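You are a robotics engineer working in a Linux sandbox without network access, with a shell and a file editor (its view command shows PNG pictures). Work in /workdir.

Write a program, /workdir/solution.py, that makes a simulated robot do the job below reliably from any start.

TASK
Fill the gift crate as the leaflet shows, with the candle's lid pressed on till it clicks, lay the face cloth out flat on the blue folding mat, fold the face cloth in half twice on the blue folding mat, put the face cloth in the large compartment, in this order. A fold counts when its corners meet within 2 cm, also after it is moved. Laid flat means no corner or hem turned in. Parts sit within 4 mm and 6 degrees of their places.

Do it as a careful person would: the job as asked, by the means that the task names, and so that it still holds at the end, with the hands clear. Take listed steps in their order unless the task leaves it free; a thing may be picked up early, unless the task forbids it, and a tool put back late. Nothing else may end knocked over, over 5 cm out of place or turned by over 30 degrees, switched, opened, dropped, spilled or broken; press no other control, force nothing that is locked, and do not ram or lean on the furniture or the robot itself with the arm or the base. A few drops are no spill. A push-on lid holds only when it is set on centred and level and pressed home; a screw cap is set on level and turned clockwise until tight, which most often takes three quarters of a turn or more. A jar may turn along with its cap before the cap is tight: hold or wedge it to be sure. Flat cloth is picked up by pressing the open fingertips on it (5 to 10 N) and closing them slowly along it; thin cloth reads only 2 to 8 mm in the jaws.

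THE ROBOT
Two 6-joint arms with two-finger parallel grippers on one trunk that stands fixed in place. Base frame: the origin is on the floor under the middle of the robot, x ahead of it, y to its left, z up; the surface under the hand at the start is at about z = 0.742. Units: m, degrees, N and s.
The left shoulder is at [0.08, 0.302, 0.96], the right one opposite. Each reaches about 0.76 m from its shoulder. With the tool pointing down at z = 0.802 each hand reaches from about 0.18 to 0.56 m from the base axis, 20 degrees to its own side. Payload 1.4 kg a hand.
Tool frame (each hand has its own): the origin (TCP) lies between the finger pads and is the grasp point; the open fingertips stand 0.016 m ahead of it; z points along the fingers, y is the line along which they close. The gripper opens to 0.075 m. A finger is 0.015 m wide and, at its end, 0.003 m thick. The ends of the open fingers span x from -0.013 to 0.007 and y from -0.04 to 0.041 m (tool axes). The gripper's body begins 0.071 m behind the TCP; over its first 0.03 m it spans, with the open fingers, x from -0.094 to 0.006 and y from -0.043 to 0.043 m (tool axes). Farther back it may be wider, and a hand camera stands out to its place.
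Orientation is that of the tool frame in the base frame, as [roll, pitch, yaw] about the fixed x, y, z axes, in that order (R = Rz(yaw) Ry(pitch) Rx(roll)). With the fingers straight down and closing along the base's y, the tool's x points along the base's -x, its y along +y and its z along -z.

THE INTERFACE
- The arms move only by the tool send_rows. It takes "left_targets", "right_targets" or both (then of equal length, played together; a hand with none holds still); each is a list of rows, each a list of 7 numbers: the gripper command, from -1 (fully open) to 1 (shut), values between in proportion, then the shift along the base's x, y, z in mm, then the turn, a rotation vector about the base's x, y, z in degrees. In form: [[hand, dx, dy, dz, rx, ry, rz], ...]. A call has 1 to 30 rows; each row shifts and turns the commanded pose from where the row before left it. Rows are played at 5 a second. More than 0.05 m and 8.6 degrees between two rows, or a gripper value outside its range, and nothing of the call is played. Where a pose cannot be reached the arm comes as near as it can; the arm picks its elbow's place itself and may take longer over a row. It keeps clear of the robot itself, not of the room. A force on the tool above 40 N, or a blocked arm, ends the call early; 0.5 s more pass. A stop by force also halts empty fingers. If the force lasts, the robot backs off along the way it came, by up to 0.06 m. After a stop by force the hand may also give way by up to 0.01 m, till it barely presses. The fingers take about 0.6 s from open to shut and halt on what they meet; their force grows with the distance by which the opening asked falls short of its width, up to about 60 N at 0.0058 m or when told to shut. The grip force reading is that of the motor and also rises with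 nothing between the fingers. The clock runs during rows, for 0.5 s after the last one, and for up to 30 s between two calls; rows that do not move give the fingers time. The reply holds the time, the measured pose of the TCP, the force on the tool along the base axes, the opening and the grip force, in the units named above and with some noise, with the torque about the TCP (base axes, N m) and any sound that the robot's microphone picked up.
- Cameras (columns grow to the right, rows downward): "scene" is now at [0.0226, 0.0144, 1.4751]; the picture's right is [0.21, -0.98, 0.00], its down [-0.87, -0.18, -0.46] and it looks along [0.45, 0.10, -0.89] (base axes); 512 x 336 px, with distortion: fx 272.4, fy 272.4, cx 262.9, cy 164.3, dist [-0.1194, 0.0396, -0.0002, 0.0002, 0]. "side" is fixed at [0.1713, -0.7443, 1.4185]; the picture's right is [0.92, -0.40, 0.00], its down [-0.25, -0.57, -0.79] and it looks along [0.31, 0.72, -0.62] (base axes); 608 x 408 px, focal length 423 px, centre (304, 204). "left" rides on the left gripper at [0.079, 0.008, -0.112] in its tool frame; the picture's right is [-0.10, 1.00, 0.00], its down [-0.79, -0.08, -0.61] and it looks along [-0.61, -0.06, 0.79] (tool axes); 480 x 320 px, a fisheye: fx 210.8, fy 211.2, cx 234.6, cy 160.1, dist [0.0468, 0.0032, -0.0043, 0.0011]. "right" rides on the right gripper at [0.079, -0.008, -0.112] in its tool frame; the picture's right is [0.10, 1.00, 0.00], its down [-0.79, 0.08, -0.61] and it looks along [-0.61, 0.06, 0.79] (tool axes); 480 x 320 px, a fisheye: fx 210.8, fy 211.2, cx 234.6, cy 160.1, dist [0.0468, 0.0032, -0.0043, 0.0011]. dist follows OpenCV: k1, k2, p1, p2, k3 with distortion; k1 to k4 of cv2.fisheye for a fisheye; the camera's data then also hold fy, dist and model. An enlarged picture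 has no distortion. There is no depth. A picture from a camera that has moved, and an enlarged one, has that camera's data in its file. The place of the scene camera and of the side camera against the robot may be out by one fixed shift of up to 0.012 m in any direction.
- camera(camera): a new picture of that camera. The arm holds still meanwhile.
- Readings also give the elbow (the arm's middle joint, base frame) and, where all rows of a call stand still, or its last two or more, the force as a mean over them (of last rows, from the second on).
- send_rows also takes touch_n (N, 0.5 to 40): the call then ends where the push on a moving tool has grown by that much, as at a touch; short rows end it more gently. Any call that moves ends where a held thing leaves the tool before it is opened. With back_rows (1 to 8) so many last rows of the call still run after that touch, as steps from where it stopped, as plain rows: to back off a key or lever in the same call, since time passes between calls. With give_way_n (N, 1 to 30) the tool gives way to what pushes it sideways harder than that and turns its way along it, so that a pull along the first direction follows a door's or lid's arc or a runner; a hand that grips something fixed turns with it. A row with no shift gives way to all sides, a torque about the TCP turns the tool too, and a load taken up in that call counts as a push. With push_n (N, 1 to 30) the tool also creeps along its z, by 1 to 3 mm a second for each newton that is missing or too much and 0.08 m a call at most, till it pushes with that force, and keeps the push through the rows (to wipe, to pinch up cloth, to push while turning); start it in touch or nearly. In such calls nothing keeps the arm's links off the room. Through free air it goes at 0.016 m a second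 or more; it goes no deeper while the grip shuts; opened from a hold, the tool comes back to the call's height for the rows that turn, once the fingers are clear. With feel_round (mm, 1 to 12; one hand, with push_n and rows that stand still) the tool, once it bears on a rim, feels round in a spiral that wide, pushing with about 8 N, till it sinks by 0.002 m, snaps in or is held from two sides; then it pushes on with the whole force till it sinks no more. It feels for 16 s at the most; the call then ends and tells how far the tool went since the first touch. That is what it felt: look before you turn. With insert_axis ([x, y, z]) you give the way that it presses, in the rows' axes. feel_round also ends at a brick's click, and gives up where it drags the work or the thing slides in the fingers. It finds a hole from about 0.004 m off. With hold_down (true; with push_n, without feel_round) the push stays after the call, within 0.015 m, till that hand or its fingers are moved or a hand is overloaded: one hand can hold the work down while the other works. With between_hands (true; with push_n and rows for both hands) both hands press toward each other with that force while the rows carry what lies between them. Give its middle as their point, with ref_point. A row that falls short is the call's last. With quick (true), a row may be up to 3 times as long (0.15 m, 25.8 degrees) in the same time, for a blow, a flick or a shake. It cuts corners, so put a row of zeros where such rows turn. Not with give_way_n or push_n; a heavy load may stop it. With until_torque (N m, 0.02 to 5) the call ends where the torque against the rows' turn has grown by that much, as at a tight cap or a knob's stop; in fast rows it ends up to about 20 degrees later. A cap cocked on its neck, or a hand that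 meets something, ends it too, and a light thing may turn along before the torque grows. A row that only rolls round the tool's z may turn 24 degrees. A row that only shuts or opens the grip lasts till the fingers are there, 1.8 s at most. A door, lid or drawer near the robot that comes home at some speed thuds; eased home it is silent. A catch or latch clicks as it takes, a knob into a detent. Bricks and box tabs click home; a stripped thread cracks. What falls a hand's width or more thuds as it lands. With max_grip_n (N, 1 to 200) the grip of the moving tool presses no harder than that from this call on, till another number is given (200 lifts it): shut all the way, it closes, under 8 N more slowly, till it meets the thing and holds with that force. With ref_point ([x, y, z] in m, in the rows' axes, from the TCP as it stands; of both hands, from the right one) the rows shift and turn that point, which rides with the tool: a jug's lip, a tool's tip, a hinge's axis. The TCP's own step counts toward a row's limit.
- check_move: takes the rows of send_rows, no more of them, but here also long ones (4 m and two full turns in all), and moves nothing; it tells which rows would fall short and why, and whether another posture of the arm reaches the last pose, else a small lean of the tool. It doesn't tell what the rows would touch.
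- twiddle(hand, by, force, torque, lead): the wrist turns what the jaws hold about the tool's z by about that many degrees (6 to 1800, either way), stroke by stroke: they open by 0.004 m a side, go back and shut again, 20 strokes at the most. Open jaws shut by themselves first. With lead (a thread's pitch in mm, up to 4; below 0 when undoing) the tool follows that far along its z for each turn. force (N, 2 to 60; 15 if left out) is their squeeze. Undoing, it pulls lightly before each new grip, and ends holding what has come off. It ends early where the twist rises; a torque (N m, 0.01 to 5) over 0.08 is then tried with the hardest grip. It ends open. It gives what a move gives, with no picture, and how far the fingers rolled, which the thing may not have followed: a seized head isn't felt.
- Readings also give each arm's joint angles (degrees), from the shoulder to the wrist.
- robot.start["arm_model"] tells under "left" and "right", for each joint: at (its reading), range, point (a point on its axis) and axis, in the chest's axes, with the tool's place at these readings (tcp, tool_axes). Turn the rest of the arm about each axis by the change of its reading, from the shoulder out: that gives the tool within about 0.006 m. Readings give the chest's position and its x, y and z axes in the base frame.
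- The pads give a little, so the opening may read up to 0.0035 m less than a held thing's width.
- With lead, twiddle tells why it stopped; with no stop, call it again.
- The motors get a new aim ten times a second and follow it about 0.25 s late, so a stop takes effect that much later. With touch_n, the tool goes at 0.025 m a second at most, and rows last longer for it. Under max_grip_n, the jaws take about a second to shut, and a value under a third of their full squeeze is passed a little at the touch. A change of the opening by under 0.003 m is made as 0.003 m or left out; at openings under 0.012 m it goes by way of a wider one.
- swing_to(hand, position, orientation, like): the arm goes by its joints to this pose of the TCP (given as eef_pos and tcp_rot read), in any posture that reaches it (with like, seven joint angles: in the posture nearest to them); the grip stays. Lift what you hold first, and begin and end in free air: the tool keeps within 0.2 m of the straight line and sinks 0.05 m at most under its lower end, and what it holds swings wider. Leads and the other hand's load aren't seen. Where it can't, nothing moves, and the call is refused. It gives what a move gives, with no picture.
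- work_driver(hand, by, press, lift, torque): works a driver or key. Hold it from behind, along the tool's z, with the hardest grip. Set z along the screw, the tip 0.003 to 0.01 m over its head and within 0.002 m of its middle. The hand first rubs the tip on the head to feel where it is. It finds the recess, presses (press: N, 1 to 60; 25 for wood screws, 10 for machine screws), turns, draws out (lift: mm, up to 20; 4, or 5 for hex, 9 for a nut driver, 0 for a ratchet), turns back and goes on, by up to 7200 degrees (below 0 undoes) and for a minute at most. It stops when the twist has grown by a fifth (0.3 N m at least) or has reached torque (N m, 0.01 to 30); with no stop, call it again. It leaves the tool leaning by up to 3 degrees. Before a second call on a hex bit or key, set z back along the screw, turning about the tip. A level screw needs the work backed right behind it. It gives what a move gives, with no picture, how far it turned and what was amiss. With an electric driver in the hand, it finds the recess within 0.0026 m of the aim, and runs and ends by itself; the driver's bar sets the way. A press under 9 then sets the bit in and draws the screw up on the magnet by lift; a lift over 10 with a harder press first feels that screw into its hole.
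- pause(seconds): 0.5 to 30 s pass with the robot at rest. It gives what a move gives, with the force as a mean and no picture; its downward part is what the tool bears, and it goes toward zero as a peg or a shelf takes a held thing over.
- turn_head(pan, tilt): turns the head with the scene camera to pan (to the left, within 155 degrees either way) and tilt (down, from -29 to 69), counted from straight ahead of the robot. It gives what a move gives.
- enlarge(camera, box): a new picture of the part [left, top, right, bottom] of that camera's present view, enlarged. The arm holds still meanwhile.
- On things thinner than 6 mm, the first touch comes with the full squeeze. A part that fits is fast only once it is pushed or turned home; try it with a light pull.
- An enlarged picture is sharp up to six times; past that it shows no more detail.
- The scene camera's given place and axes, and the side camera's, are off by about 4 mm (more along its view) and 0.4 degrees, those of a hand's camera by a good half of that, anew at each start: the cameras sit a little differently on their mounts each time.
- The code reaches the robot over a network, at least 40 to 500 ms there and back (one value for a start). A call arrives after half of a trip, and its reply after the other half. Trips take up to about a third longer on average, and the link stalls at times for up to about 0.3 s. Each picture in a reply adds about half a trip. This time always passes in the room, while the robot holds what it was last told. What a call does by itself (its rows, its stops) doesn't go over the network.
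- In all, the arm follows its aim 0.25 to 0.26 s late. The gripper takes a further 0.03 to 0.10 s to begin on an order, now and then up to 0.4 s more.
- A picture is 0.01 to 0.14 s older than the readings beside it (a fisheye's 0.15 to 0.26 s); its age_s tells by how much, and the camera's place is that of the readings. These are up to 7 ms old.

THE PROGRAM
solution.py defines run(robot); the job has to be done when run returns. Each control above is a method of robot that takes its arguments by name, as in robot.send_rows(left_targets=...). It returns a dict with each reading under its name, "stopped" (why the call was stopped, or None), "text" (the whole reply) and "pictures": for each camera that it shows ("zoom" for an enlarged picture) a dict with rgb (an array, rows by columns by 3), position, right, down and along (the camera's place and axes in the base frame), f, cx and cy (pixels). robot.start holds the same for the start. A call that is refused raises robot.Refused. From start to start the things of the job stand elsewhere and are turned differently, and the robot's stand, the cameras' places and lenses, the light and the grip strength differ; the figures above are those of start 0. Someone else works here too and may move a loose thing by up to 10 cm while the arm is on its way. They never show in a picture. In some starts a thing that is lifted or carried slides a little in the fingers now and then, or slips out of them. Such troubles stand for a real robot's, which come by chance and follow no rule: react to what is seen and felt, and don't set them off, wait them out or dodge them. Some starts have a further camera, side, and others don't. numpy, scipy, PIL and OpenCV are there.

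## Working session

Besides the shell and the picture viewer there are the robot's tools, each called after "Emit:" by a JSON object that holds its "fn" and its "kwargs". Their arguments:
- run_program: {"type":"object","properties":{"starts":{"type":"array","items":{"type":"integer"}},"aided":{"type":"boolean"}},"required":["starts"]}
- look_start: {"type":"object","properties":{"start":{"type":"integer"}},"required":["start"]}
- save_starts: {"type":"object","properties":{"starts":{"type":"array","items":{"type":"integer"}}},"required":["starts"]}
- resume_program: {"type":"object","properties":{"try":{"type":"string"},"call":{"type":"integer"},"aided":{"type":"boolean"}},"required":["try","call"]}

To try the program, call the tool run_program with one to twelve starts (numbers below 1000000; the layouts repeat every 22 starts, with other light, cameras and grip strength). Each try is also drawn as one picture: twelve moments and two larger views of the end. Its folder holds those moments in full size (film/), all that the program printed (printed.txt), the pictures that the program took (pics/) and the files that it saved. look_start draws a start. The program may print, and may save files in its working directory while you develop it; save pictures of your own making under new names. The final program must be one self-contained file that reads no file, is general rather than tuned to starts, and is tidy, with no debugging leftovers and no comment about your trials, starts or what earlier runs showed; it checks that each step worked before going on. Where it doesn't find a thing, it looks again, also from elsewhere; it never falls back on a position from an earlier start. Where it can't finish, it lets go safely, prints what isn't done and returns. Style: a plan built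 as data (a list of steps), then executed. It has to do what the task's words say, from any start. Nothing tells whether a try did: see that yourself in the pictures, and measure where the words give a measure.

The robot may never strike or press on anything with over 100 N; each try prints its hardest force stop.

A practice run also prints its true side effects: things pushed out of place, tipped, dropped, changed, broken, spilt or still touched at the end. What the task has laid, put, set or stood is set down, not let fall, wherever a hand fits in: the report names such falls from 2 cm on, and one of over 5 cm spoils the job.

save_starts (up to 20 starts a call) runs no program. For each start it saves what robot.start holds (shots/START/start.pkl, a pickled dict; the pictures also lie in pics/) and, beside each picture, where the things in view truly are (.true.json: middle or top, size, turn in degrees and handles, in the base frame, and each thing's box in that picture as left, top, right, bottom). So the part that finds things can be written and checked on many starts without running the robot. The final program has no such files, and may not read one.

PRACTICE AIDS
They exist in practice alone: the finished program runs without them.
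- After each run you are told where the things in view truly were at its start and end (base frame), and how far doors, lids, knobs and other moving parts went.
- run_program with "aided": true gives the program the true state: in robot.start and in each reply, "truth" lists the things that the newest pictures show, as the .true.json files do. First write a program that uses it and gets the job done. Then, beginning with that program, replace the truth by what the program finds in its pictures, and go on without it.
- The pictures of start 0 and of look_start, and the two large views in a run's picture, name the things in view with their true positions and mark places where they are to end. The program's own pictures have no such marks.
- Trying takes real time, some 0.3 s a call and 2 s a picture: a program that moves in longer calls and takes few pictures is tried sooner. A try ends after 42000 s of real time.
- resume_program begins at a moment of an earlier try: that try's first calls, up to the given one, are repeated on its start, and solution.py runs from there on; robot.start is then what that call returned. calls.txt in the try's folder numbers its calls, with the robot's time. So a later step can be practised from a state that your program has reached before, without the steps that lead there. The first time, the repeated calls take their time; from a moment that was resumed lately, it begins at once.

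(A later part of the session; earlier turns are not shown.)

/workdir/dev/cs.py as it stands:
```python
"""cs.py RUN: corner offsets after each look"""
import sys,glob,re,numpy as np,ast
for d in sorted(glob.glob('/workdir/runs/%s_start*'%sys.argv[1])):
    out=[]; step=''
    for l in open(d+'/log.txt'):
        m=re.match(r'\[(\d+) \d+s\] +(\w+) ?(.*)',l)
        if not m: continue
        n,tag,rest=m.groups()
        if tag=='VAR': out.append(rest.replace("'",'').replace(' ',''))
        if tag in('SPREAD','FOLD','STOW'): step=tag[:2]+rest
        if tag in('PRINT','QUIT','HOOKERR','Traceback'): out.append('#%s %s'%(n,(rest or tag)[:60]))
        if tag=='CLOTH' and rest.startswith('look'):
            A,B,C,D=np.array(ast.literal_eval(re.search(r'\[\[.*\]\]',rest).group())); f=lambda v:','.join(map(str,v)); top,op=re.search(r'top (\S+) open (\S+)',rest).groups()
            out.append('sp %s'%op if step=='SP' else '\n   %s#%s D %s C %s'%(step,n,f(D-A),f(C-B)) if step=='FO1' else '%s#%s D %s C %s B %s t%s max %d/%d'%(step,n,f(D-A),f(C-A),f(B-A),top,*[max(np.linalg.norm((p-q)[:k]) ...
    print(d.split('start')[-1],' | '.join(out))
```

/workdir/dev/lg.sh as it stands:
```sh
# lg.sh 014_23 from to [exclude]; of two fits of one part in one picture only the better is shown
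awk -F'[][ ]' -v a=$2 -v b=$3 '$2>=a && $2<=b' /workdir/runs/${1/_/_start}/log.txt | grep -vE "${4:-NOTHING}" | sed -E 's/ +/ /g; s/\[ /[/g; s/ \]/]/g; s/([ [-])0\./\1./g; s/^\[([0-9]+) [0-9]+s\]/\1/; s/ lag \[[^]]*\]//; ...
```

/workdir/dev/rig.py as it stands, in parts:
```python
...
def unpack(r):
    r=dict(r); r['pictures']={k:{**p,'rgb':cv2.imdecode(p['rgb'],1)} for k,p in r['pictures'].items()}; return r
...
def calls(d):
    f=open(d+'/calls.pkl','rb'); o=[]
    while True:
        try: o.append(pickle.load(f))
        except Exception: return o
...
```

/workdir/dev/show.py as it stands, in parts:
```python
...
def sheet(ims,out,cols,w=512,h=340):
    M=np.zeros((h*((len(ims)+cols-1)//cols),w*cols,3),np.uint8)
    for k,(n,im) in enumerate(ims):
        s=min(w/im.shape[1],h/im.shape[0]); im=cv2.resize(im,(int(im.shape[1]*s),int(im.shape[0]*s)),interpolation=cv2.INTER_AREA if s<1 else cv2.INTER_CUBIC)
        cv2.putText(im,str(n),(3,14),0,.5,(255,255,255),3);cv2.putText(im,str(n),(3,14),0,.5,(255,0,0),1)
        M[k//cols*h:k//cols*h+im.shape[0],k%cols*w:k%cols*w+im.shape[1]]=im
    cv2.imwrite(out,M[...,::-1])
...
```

```bash
cd /workdir/dev; cp -r ../src ../src_021; python3 cs.py 021 | sed 's/ | #[0-9]* All steps are done.//; s/0\././g'; python3 cv.py 021 FO1 | sed 's/lined [-0-9, ]*z/z/; s/  */ /g' | cut -d' ' -f1-24; python3 cv.py 021 FO2| sed 's/  */ /g'; bash lg.sh 021_225 15 60 'travel|CHECK|grip \{' | cut -c1-170 | head -20
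```

```text
225 {bite:.02,bite2:.025,inset2:.07,lean2:45} | #34 Could not calibrate the cameras and arms on the folding mat: | #70 Could not calibrate the cameras and arms on the folding mat: | #106 Could not calibrate the cameras and arms on the folding mat: | #142 Could not calibrate the cameras and arms on the folding mat: | #142 QUIT
227 {bite:.025,bite2:.018,inset2:.11,lean2:45} | sp .33 | sp .99 | 
   FO1#72 D -1,-3,6 C -4,3,8 | FO2#90 D -2,-3,6 C -11,-7,13 B -17,-20,21 t35 max 26/33 | #94 QUIT
228 {bite:.015,bite2:.025,inset2:.11,lean2:45} | sp .34 | sp 1.0 | 
   FO1#74 D 1,-7,6 C 4,0,9 | FO2#92 D -1,-8,6 C 1,-6,13 B -9,-22,22 t31 max 23/32 | ST#109 D 5,4,6 C 6,-6,14 B 1,-21,22 t36 max 25/30
230 {bite:.02,bite2:.018,inset2:.07,lean2:45} | sp .32 | sp .99 | 
   FO1#73 D 3,-5,6 C 3,3,5 | #78 face cloth: the jaws did not get hold of it [.0255] | FO2#83 D 4,-5,6 C 5,-276,6 B 0,-276,0 t15 max 276/276 | FO2#102 D 4,-9,5 C 12,19,11 B -41,-122,0 t43 max 150/151 | #102 Could not fold the face cloth in half again: the corners of  | sp .33 | #107 face cloth: a hand was stopped on its way: out of reach | #111 QUIT
232 {bite:.025,bite2:.025,inset2:.07,lean2:45} | sp .33 | sp .98 | 
   FO1#75 D 4,2,8 C -6,5,10 | #75 Could not fold the face cloth in half again: there is no way | sp .51 | sp .51 | #111 QUIT
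233 {bite:.015,bite2:.018,inset2:.11,lean2:45} | sp .34 | sp 1.0 | 
   FO1#74 D -20,-9,0 C -15,-1,8 | #81 face cloth: the jaws did not get hold of it [.0265] | FO2#86 D -20,-10,0 C -16,-278,7 B -2,-278,0 t17 max 278/278 | FO2#106 D -20,-7,0 C -15,-16,17 B -2,-32,18 t53 max 32/36 | ST#121 D -15,-2,0 C -9,-17,15 B 1,-37,18 t46 max 38/42
235 {bite:.02,bite2:.025,inset2:.11,lean2:45} | sp .33 | sp 1.0 | 
   FO1#76 D -3,-1,6 C 0,7,7 | FO2#93 D -2,-2,5 C -1,-2,19 B -4,-18,23 t37 max 18/29 | ST#111 D 5,4,3 C 2,-5,17 B 0,-19,23 t36 max 23/30
236 {bite:.025,bite2:.018,inset2:.07,lean2:30} | sp .33 | sp .99 | 
   FO1#71 D 56,-6,33 C 49,7,34 | FO2#91 D 57,4,15 C 74,2,13 B -37,-150,0 t39 max 188/188 | #91 Could not fold the face cloth in half again: the corners of  | sp .31 | #96 face cloth: a hand was stopped on its way: out of reach | sp .31 | #104 face cloth: a hand was stopped on its way: out of reach | #105 Could not lay the face cloth out flat on the mat: the robot  | #105 QUIT
238 {bite:.015,bite2:.025,inset2:.07,lean2:30} | sp .33 | sp 1.0 | 
   FO1#74 D -2,-7,8 C 0,-3,9 | FO2#93 D 0,-10,6 C -2,1,9 B -9,-20,16 t38 max 22/27 | ST#109 D 2,0,7 C 18,11,9 B 2,-9,16 t40 max 25/26
241 {bite:.02,bite2:.018,inset2:.11,lean2:30} | sp .33 | sp .99 | 
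   FO1#73 D 1,-10,6 C -6,2,5 | FO2#94 D -1,-8,5 C -24,-8,5 B -30,-25,15 t33 max 39/41 | ST#110 D 4,0,6 C -18,-8,10 B -22,-23,18 t33 max 34/36
243 {bite:.015,bite2:.018,inset2:.07,lean2:45} | sp .33 | sp 1.0 | 
   FO1#71 D -1,-8,6 C -7,5,8 | FO2#92 D 0,-6,6 C -15,-21,9 B -5,-26,18 t38 max 26/32 | ST#108 D 6,7,5 C -5,-9,13 B -4,-20,18 t37 max 28/31
252 {bite:.025,bite2:.025,inset2:.11,lean2:30} | sp .32 | sp 1.0 | 
   FO1#75 D 0,-2,6 C 1,4,6 | FO2#95 D -1,-4,6 C -12,-15,12 B -19,-26,19 t34 max 32/37 | ST#111 D 6,2,5 C -2,-15,14 B -5,-28,20 t36 max 31/35
227 l o 2.5/2.3 bite 4,16 held 1,2,13 -6,-2,10 z 14 end-tip -15,17 base-tip -14,20 base 9,-6 0,0 0,1 res -1,-3,6 47/-6/40 -29/30/10
227 r o 2.3/2.1 bite 7,-16 held 3,0,9 -5,2,5 z 16 end-tip -23,-13 base-tip -19,-16 base 12,-3 0,0 -1,0 res -4,3,8 -56/-6/25 32/30/2
228 l o 2.7/2.6 bite 3,7 held 3,0,10 -2,-2,6 z 15 end-tip -13,4 base-tip -14,11 base 7,3 0,0 -5,0 res 1,-7,6 51/-10/25 -36/23/2
228 r o 2.4/2.4 bite 1,-13 held 1,-2,1 1,-1,0 z 17 end-tip -9,-11 base-tip -13,-11 base 6,0 -1,0 0,0 res 4,0,9 -55/-10/17 33/23/10
230 l o 2.8/2.8 bite 4,13 held -1,4,6 -2,0,7 z 18 end-tip -12,10 base-tip -15,15 base 3,-6 -1,0 -1,0 res 3,-5,6 51/-8/40 -27/30/10
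230 r o 2.4/1.8 bite 3,-13 held 1,-3,7 -3,-1,4 z 14 end-tip -12,-13 base-tip -15,-16 base 9,-5 0,0 -1,-2 res 3,3,5 -55/-8/25 32/30/2
232 l o 3.1/3.1 bite 1,17 held -5,6,16 -5,2,14 z 14 end-tip -16,15 base-tip -20,13 base 7,-4 0,0 -1,-2 res 4,2,8 49/-6/32 -32/23/17
232 r o 2.3/2.3 bite 10,-15 held 2,2,6 -3,4,4 z 16 end-tip -22,-14 base-tip -16,-19 base 11,-1 -1,0 4,-2 res -6,5,10 -33/-6/17 38/16/2
233 l o 2.0/2.0 bite -8,14 held -4,5,9 -4,0,10 z 18 end-tip -31,12 base-tip -11,21 base 7,-2 0,0 0,0 res -20,-9,0 66/-10/47 -42/29/2
233 r o 2.0/2.0 bite -6,-7 held 4,1,3 0,3,1 z 13 end-tip -29,-13 base-tip -14,-12 base 6,-1 0,0 -2,2 res -15,-1,8 -86/-10/47 42/29/-12
235 l o 1.6/1.6 bite 4,6 held 1,0,10 -5,-3,8 z 20 end-tip -24,11 base-tip -21,12 base 4,-4 -3,0 -6,-2 res -3,-1,6 49/-8/32 -29/23/10
235 r o 2.7/2.4 bite 4,-13 held 3,-2,6 -3,0,3 z 17 end-tip -12,-9 base-tip -12,-16 base 8,-5 0,0 3,-2 res 0,7,7 -57/-8/17 31/23/17
236 l o 3.4/2.8 bite 2,18 held 1,2,10 -6,-3,7 z 17 end-tip 37,10 base-tip -19,16 base 6,-6 -2,0 -1,0 res 56,-6,33 52/-6/40 -36/30/10
236 r o 2.8/2.8 bite 9,-14 held 6,3,8 -6,8,4 z 15 end-tip 28,-11 base-tip -21,-18 base 9,-3 0,0 -1,1 res 49,7,34 -54/-6/25 24/23/2
238 l o 1.9/1.9 bite 1,8 held 1,2,4 -1,-1,2 z 17 end-tip -11,5 base-tip -9,12 base 3,-3 0,0 2,-1 res -2,-7,8 49/-10/25 -29/16/2
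238 r o 1.5/1.1 bite -2,-10 held -6,-6,4 1,-7,4 z 17 end-tip -14,-16 base-tip -14,-13 base 5,-2 0,0 0,0 res 0,-3,9 -57/-10/17 31/23/17
241 l o 1.8/1.4 bite 3,14 held 1,6,11 -4,-2,7 z 17 end-tip -16,6 base-tip -17,16 base 13,-2 -1,0 0,0 res 1,-10,6 24/-8/47 -21/29/10
241 r o 2.2/1.8 bite 0,-12 held -3,-5,8 -3,-2,7 z 17 end-tip -25,-13 base-tip -19,-15 base 11,1 0,0 0,0 res -6,2,5 -54/-8/25 34/23/2
243 l o 1.9/1.9 bite -3,12 held -1,2,8 -5,-1,7 z 18 end-tip -12,4 base-tip -11,12 base 7,-1 -1,0 0,0 res -1,-8,6 50/-10/40 -38/29/10
243 r o 1.6/1.3 bite -1,-6 held 1,1,-1 1,1,-2 z 17 end-tip -24,-7 base-tip -17,-12 base 7,0 0,0 -2,1 res -7,5,8 -56/-10/25 22/23/2
252 l o 2.5/2.3 bite 3,19 held -4,5,9 -3,1,9 z 17 end-tip -18,15 base-tip -18,17 base 9,-3 0,0 -4,-1 res 0,-2,6 50/-6/40 -29/30/10
252 r o 2.3/2.3 bite 1,-20 held -4,-5,7 0,-4,8 z 14 end-tip -15,-15 base-tip -16,-19 base 10,-1 0,0 4,-2 res 1,4,6 -56/-6/25 31/30/2
227 90 l o 4.8/2.9 pinch moves -4,-8 12,-4 held -18,4,19 -26,14,14 z 52 end-tip -18,61 -35,41 -29,54 -103/-17/40 -97/44/17
228 92 l o 6.5/5.3 pinch moves -3,-7 11,0 held -22,0,12 -19,13,14 z 54 end-tip -27,54 -36,32 -26,48 -101/-14/25 -95/44/17
230 102 l o 3.5/3.2 pinch moves 0,-6 4,-6 held -104,-75,-51 -49,23,34 z 54 end-tip -64,56 -105,-66 -52,75 -102/-15/47 -96/44/25
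233 106 r o 5.4/4.8 pinch moves -3,-6 11,10 held -10,-4,7 -28,-2,13 z 47 end-tip -18,64 -20,32 -33,48 -98/-15/17 -73/38/40
235 93 l o 4.1/3.8 pinch moves -3,-2 14,3 held -21,3,8 -27,10,10 z 55 end-tip -26,52 -30,34 -27,50 -90/-14/17 -94/44/10
236 91 r o 3.8/3.6 pinch moves -1,-4 18,0 held -81,-158,-49 11,1,6 z 52 end-tip -53,56 -90,-94 21,58 -102/-17/24 -79/23/32
238 93 l o 4.8/4.4 pinch moves 0,-8 9,-8 held -59,-1,17 -52,6,24 z 54 end-tip -64,52 -73,32 -66,53 -102/-14/25 -98/29/17
241 94 l o 3.6/3.2 pinch moves -1,-5 10,-4 held -21,4,17 -29,11,23 z 53 end-tip -21,62 -51,37 -45,54 -102/-17/47 -96/29/25
243 92 r o 3.6/3.5 pinch moves 1,-2 10,-3 held -65,10,-12 -75,21,-16 z 53 end-tip -62,58 -67,32 -77,37 -103/-17/24 -78/38/40
252 95 l o 4.6/4.6 pinch moves -4,-7 11,0 held -19,2,15 -18,9,17 z 53 end-tip -13,73 -32,47 -25,58 -101/-14/40 -96/29/25
34 PRINT Could not calibrate the cameras and arms on the folding mat: the hand cameras can't make out the mat's grid
34 FREE_HANDS
```

```bash
cd /workdir/dev
python3 - <<'E'
from rig import *
from show import sheet
ims=[]
for d,ns in(('227',[90]),('228',[92]),('233',[74,106]),('235',[93]),('238',[93]),('241',[94]),('243',[92]),('252',[95]),('236',[71]),('230',[102]),('232',[75]),('225',range(1,16))):
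    ims+=[(f'{d} #{c[2]["n"]}',list(unpack(c[2])['pictures'].values())[0]['rgb']) for c in calls('/workdir/runs/021_start'+d) if c[2]['n'] in ns and c[2]['pictures']]
sheet(ims[:20],'/workdir/view/a.png',5,310,215)
E
sed -n '/def calibrate/,/def survey/p' ../src/f_bench.py; sed -n 1,14p ../src/f_bench.py; sed -n '/^MAT_HALF/,$p' ../src/b_view.py | head -110
```

```text
    def calibrate(self):
        """Ties the head camera and both arms to the mat's grid."""
        table = self.find_mat()
        for index, (offset, heading, tilt) in enumerate(CALIBRATION * 2):
            poses = {}
            for hand, arm in self.arms.items():
                pose = Pose(self.mat(np.multiply(offset, (1, SIDE[hand], 1 + index // 5 * 0.3))),
                            attitude(-heading * SIDE[hand], tilt))
                nearer = stack([pose.shifted(-0.01 * step * EX) for step in range(20)])
                poses[hand] = nearer[np.argmax(arm.margin(nearer) > 5)]
            self.rig.move(poses, ease=4)
            for hand, arm in self.arms.items():
                view = self.rig.look(hand)
                if index == 0:
                    self.rig.balance(hand, view, table)
                camera = locate_camera(view, self.mat)
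                if camera is not None:
                    arm.learn(camera)
            if index >= 4 and all(len(arm.sightings) >= 4 for arm in self.arms.values()):
                return
        raise Failed("the hand cameras can't make out the mat's grid")

    def travel(self, targets, widths=None, ease=0):
        """Takes the hands over everything to their targets; a hand with no target is parked."""
        paths = {}
        for hand, arm in self.arms.items():
            target = targets.get(hand, PARKED[hand])
            if hand in targets or norm(target.p - arm.aim.p) > 0.01:
                paths[hand] = plan_way(arm, target, self.things(arm.load))
        stopped = paths and self.rig.move(paths, ease=ease, widths=widths)
        if stopped:
            raise Failed(f"a hand was stopped on its way: {stopped}")

    def hover(self, arm, pose, width=None):
        """Takes the hand to the pose and lets it come to rest there."""
        self.travel({arm.hand: pose}, {arm.hand: arm.width if width is None else width}, ease=4)
        self.rig.come_to_rest(arm)

    def settle(self, part, pose):
        """Notes the part's pose; what is seated in it goes along."""
        for other in self.parts.values():
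            if other.seated_in is part:
                self.settle(other, pose @ part.pose.inv() @ other.pose)
        part.pose = pose

    def close_look(self, part, poses, leeway=None):
        """The best sighting of the part near one of the poses in an enlarged picture from the head."""
        view = self.rig.look("scene", poses[0](part.hull), 0.035)
        leeway = doubt(5, 1, 0, 4 * part.shows_yaw(poses[0])) if leeway is None else leeway
        return best_of(track(view, part, pose, leeway, self.things()) for pose in poses)

    def accept(self, part, sighting, least=LIKELY):
        """Notes where the part is if the sighting is good enough; returns whether it is."""
        good = sighting is not None and sighting.quality > least
        if good:
            self.settle(part, sighting.pose)
        return good

    def tiles(self):
        return [self.rig.look("scene", self.mat([(0.12, y + 0.2, 0), (0.12, y - 0.2, 0), (0.36, y, 0.03), (-0.15, y, 0)]))
                for y in (0.38, 0, -0.38)]

    def outlooks(self):
        """Sets of pictures of the table: from the head, from the head turned to each side, and from the hands."""
        self.travel({})
        yield self.tiles()
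        for hand, side in SIDE.items():
            self.travel({hand: Pose((0.36, 0.05 * side, 0.95), attitude(0, 20))})
            self.rig.turn_head(35 * side, HEAD_TILT)
            views = [self.rig.look("scene", (x, 0.58 * side, TABLE_Z), 0.16) for x in (0.35, 0.65)]
            self.rig.turn_head(0, HEAD_TILT)
            yield views
        for heading in (-25, 25):
            self.travel({hand: Pose((0.5, 0.3 * side, 0.93), attitude(heading * side, 10)) for hand, side in SIDE.items()})
            views = [self.rig.look(hand) for hand in HANDS]
            self.travel({})
            yield views

    def find(self, part, *guesses):
        """Looks for the part where it was, then at the guesses and all over the table, any way up."""
        self.travel({})
        best = part.pose and self.close_look(part, [part.pose])
        if self.accept(part, best, SURE):
            return
        best = best_of([best] + [self.close_look(part, [pose]) for pose in guesses])
        for views in self.outlooks():
            rough = filter(None, (spot(view, part, self.things(), upright=part.name == "crate") for view in views))
            best = best_of([best] + [self.close_look(part, half_turns(part, s.pose, False)) for s in rough if s.quality > 0.4])
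            if self.accept(part, best, 0.6):
                return
        if not self.accept(part, best):
            raise Failed(f"the {part.name} is not to be seen")

    def survey(self):


# ---------------------------------------------------------------- the workplace

PARKED = {hand: Pose((0.26, 0.50 * SIDE[hand], 0.95), attitude(0, 10)) for hand in HANDS}
HEAD_TILT = 54
SURE, LIKELY = 0.68, 0.5

# hand poses for calibration: offset from the mat's middle (y toward the hand's side), inward heading, tilt
CALIBRATION = (((-0.02, 0.16, 0.14), 40, 10), ((0.06, 0.16, 0.12), 0, 25), ((0.11, 0.16, 0.12), 35, 35),
               ((0.0, 0.15, 0.12), 95, 15), ((-0.07, 0.15, 0.12), 40, 25))


class Bench:
MAT_HALF = np.array([0.165, 0.170])
GRID_PITCH = 0.05
TABLE_GREEN = np.array([0.83, 1.0, 0.87])

# hue and its tolerance in degrees, least and greatest saturation, least brightness
COLOURS = {
    "mat": (214, 14, 0.30, 0.80, 0.15),
    "table": (130, 45, 0.06, 0.33, 0.22),
    "cloth": (341, 14, 0.17, 0.75, 0.18),
    "wood": (33, 12, 0.20, 0.75, 0.20),
    "cork": (27, 11, 0.36, 0.80, 0.12),
    "white": (0, 181, -1.0, 0.20, 0.30),
    "blue": (214, 14, 0.52, 1.00, 0.25),
    "green": (121, 20, 0.32, 0.90, 0.18),
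    "orange": (22, 10, 0.58, 1.00, 0.25),
    "purple": (268, 20, 0.27, 0.90, 0.15),
    "gold": (52, 16, 0.40, 1.00, 0.15),
}


def square(size):
    return np.ones((size, size), np.uint8)


def grow(mask, size):
    return cv2.dilate(mask.astype(np.uint8), square(size)) > 0


def shrink(mask, size):
    return cv2.erode(mask.astype(np.uint8), square(size)) > 0


def largest_blob(mask):
    count, labels, stats, _ = cv2.connectedComponentsWithStats(mask.astype(np.uint8))
    return labels == 1 + np.argmax(stats[1:, 4]) if count > 1 else mask > 0


def pixels_of(mask):
    return np.argwhere(mask)[:, ::-1].astype(float)


def thin_out(rows, count):
    return rows[np.random.default_rng(0).permutation(len(rows))[:count]]


class View:
    """A picture with its lens and the pose of its camera (x right, y down, z ahead)."""

    def __init__(self, picture, gains=1.0):
        self.rgb = picture["rgb"].astype(np.float32) / 255
        self.size = np.array(self.rgb.shape[1::-1])
        self.focal = np.array([picture["f"], picture.get("fy", picture["f"])])
        self.centre = np.array([picture["cx"], picture["cy"]]) - 0.5
        self.lens, self.dist = picture.get("model"), picture.get("dist")
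        self.reported = Pose(picture["position"],
                             orthonormal(np.c_[picture["right"], picture["down"], picture["along"]]))
        self.pose = self.reported
        self.tint(gains)

    def tint(self, gains):
        self.rgb = self.rgb * np.float32(gains)
        self.smooth = cv2.GaussianBlur(self.rgb, (0, 0), 0.9)
        self.hsv = cv2.cvtColor(self.smooth, cv2.COLOR_RGB2HSV)
        self.gradients = [cv2.Sobel(self.smooth, -1, dx, 1 - dx, scale=1 / 8) for dx in (1, 0)]
        self.grain = max(0.008, 3 * np.median(norm(self.gradients[0][::4, ::4])))
        dark = (self.hsv[..., 2] < 0.27) & (self.hsv[..., 1] * self.hsv[..., 2] < 0.05)
        self.fingers = grow(shrink(dark, 5), 11)

    def _stretch(self, r):
        k, s = self.dist, r * r
        if self.lens == "fisheye":
            return 1 + s * (k[0] + s * (k[1] + s * (k[2] + s * k[3])))
        return 1 + s * (k[0] + s * k[1]) if self.lens == "radial" else np.ones_like(r)

    def image_of(self, local):
        """Pixels of points given in the camera's axes."""
        across = norm(local[..., :2])[..., None] + 1e-12
        ahead = local[..., 2:]
        r = np.arctan2(across, ahead) if self.lens == "fisheye" else across / np.maximum(ahead, 1e-3)
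        return local[..., :2] / across * r * self._stretch(r) * self.focal + self.centre

    def project(self, points):
        return self.image_of(self.pose.local(points))

    def local_rays(self, pixels):
        flat = (np.asarray(pixels, float) - self.centre) / self.focal
        seen = r = norm(flat)[..., None] + 1e-12
        for _ in range(8 if self.lens else 0):
            r = seen / self._stretch(r)
        angle = r if self.lens == "fisheye" else np.arctan(r)
        return np.concatenate([flat / seen * np.sin(angle), np.cos(angle)], -1)

    def on_plane(self, pixels, z):
        return meet_plane(self.pose, self.local_rays(pixels), z)

    def contains(self, pixels, border=0):
        return ((pixels >= border) & (pixels <= self.size - 1 - border)).all(-1)

    def lookup(self, image, pixels):
        """The nearest pixel's value, and zero outside the picture."""
        at = np.clip(np.rint(pixels), 0, self.size - 1).astype(int)
        return image[at[..., 1], at[..., 0]] * self.contains(pixels)

    def white_balance(self, table_points):
        """Gains that turn the commonest colour at these points into the table's green."""
        pixels = self.project(table_points)
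        at = np.rint(pixels[self.contains(pixels)]).astype(int)
        colours = self.smooth[at[:, 1], at[:, 0]]
        logs = np.log(TABLE_GREEN / colours[colours.min(1) > 0.2])
        logs -= logs.mean(1, keepdims=True)
```

View /workdir/view/a.png

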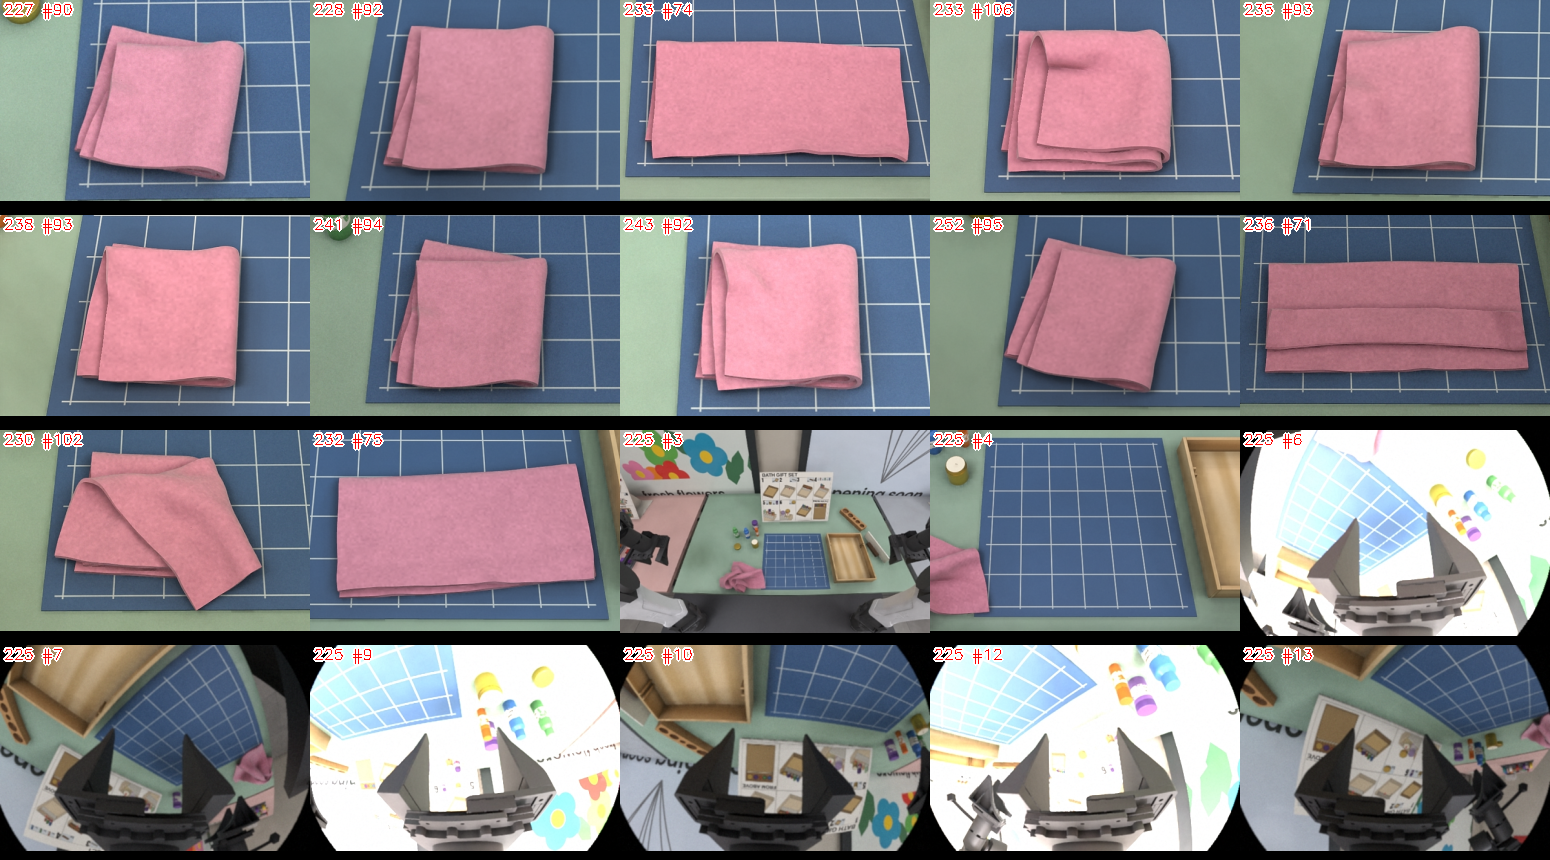

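```bash
cd /workdir; wc src/*.py; cat dev/x.py
```

```text
   210    876   7442 src/a_geom.py
   242   1245  10634 src/b_view.py
   308   2074  16039 src/c_parts.py
   248   1286  11874 src/d_rig.py
   273   1979  14060 src/e_plan.py
   165    937   8337 src/f_bench.py
   333   2077  18053 src/g_crate.py
    85    558   4745 src/h_outline.py
   360   2216  18627 src/i_cloth.py
    50    244   2039 src/j_main.py
  2274  13492 111850 total
from clothlog import *
VAR={243: {'bite': 0.015, 'bite2': 0.018, 'inset2': 0.07, 'lean2': 45}, 225: {'bite': 0.02, 'bite2': 0.025, 'inset2': 0.07, 'lean2': 45}, 227: {'bite': 0.025, 'bite2': 0.018, 'inset2': 0.11, 'lean2': 45}, 228: {'bite': 0.015, 'bite2': 0.025, 'inset2': 0.11, 'lean2': 45}, 230: {'bite': 0.02, 'bite2': 0.018, 'inset2': 0.07, 'lean2': 45}, 232: {'bite': 0.025, 'bite2': 0.025, 'inset2': 0.07, 'lean2': 45}, 233: {'bite': 0.015, 'bite2': 0.018, 'inset2': 0.11, 'lean2': 45}, 235: {'bite': 0.02, 'bite2': 0.025, 'inset2': 0.11, 'lean2': 45}, 236: {'bite': 0.025, 'bite2': 0.018, 'inset2': 0.07, 'lean2': 30}, 238: {'bite': 0.015, 'bite2': 0.025, 'inset2': 0.07, 'lean2': 30}, 241: {'bite': 0.02, 'bite2': 0.018, 'inset2': 0.11, 'lean2': 30}, 252: {'bite': 0.025, 'bite2': 0.025, 'inset2': 0.11, 'lean2': 30}}
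def whole(rec,seconds=900,troubles=9,keep=None):
    b=begin(rec,seconds,troubles); say=log_cloth(rec,b); B=S.Bench; w=rec.wrap
    for n in('spread','fold','stow'): w(S.Folder,n,pre=lambda f,*a,n=n:(rec.log(n.upper(),*a),save_state(rec,b)))
    w(S.Packer,'pack',pre=lambda k,n:save_state(rec,b))
    def once(r): S.Bench=B; return b
    if keep:
        mp=S.make_plan; S.make_plan=lambda *a:[s for i,s in enumerate(mp(*a)) if i in keep]
    S.Bench=once; S.run(rec)
CLOTH=(0,1,11,12,13,14)
@trial
def run(rec):
    v=VAR.get(START,{}); S.TUNE.update(v); rec.log('VAR',v); whole(rec,165,3,CLOTH)
```

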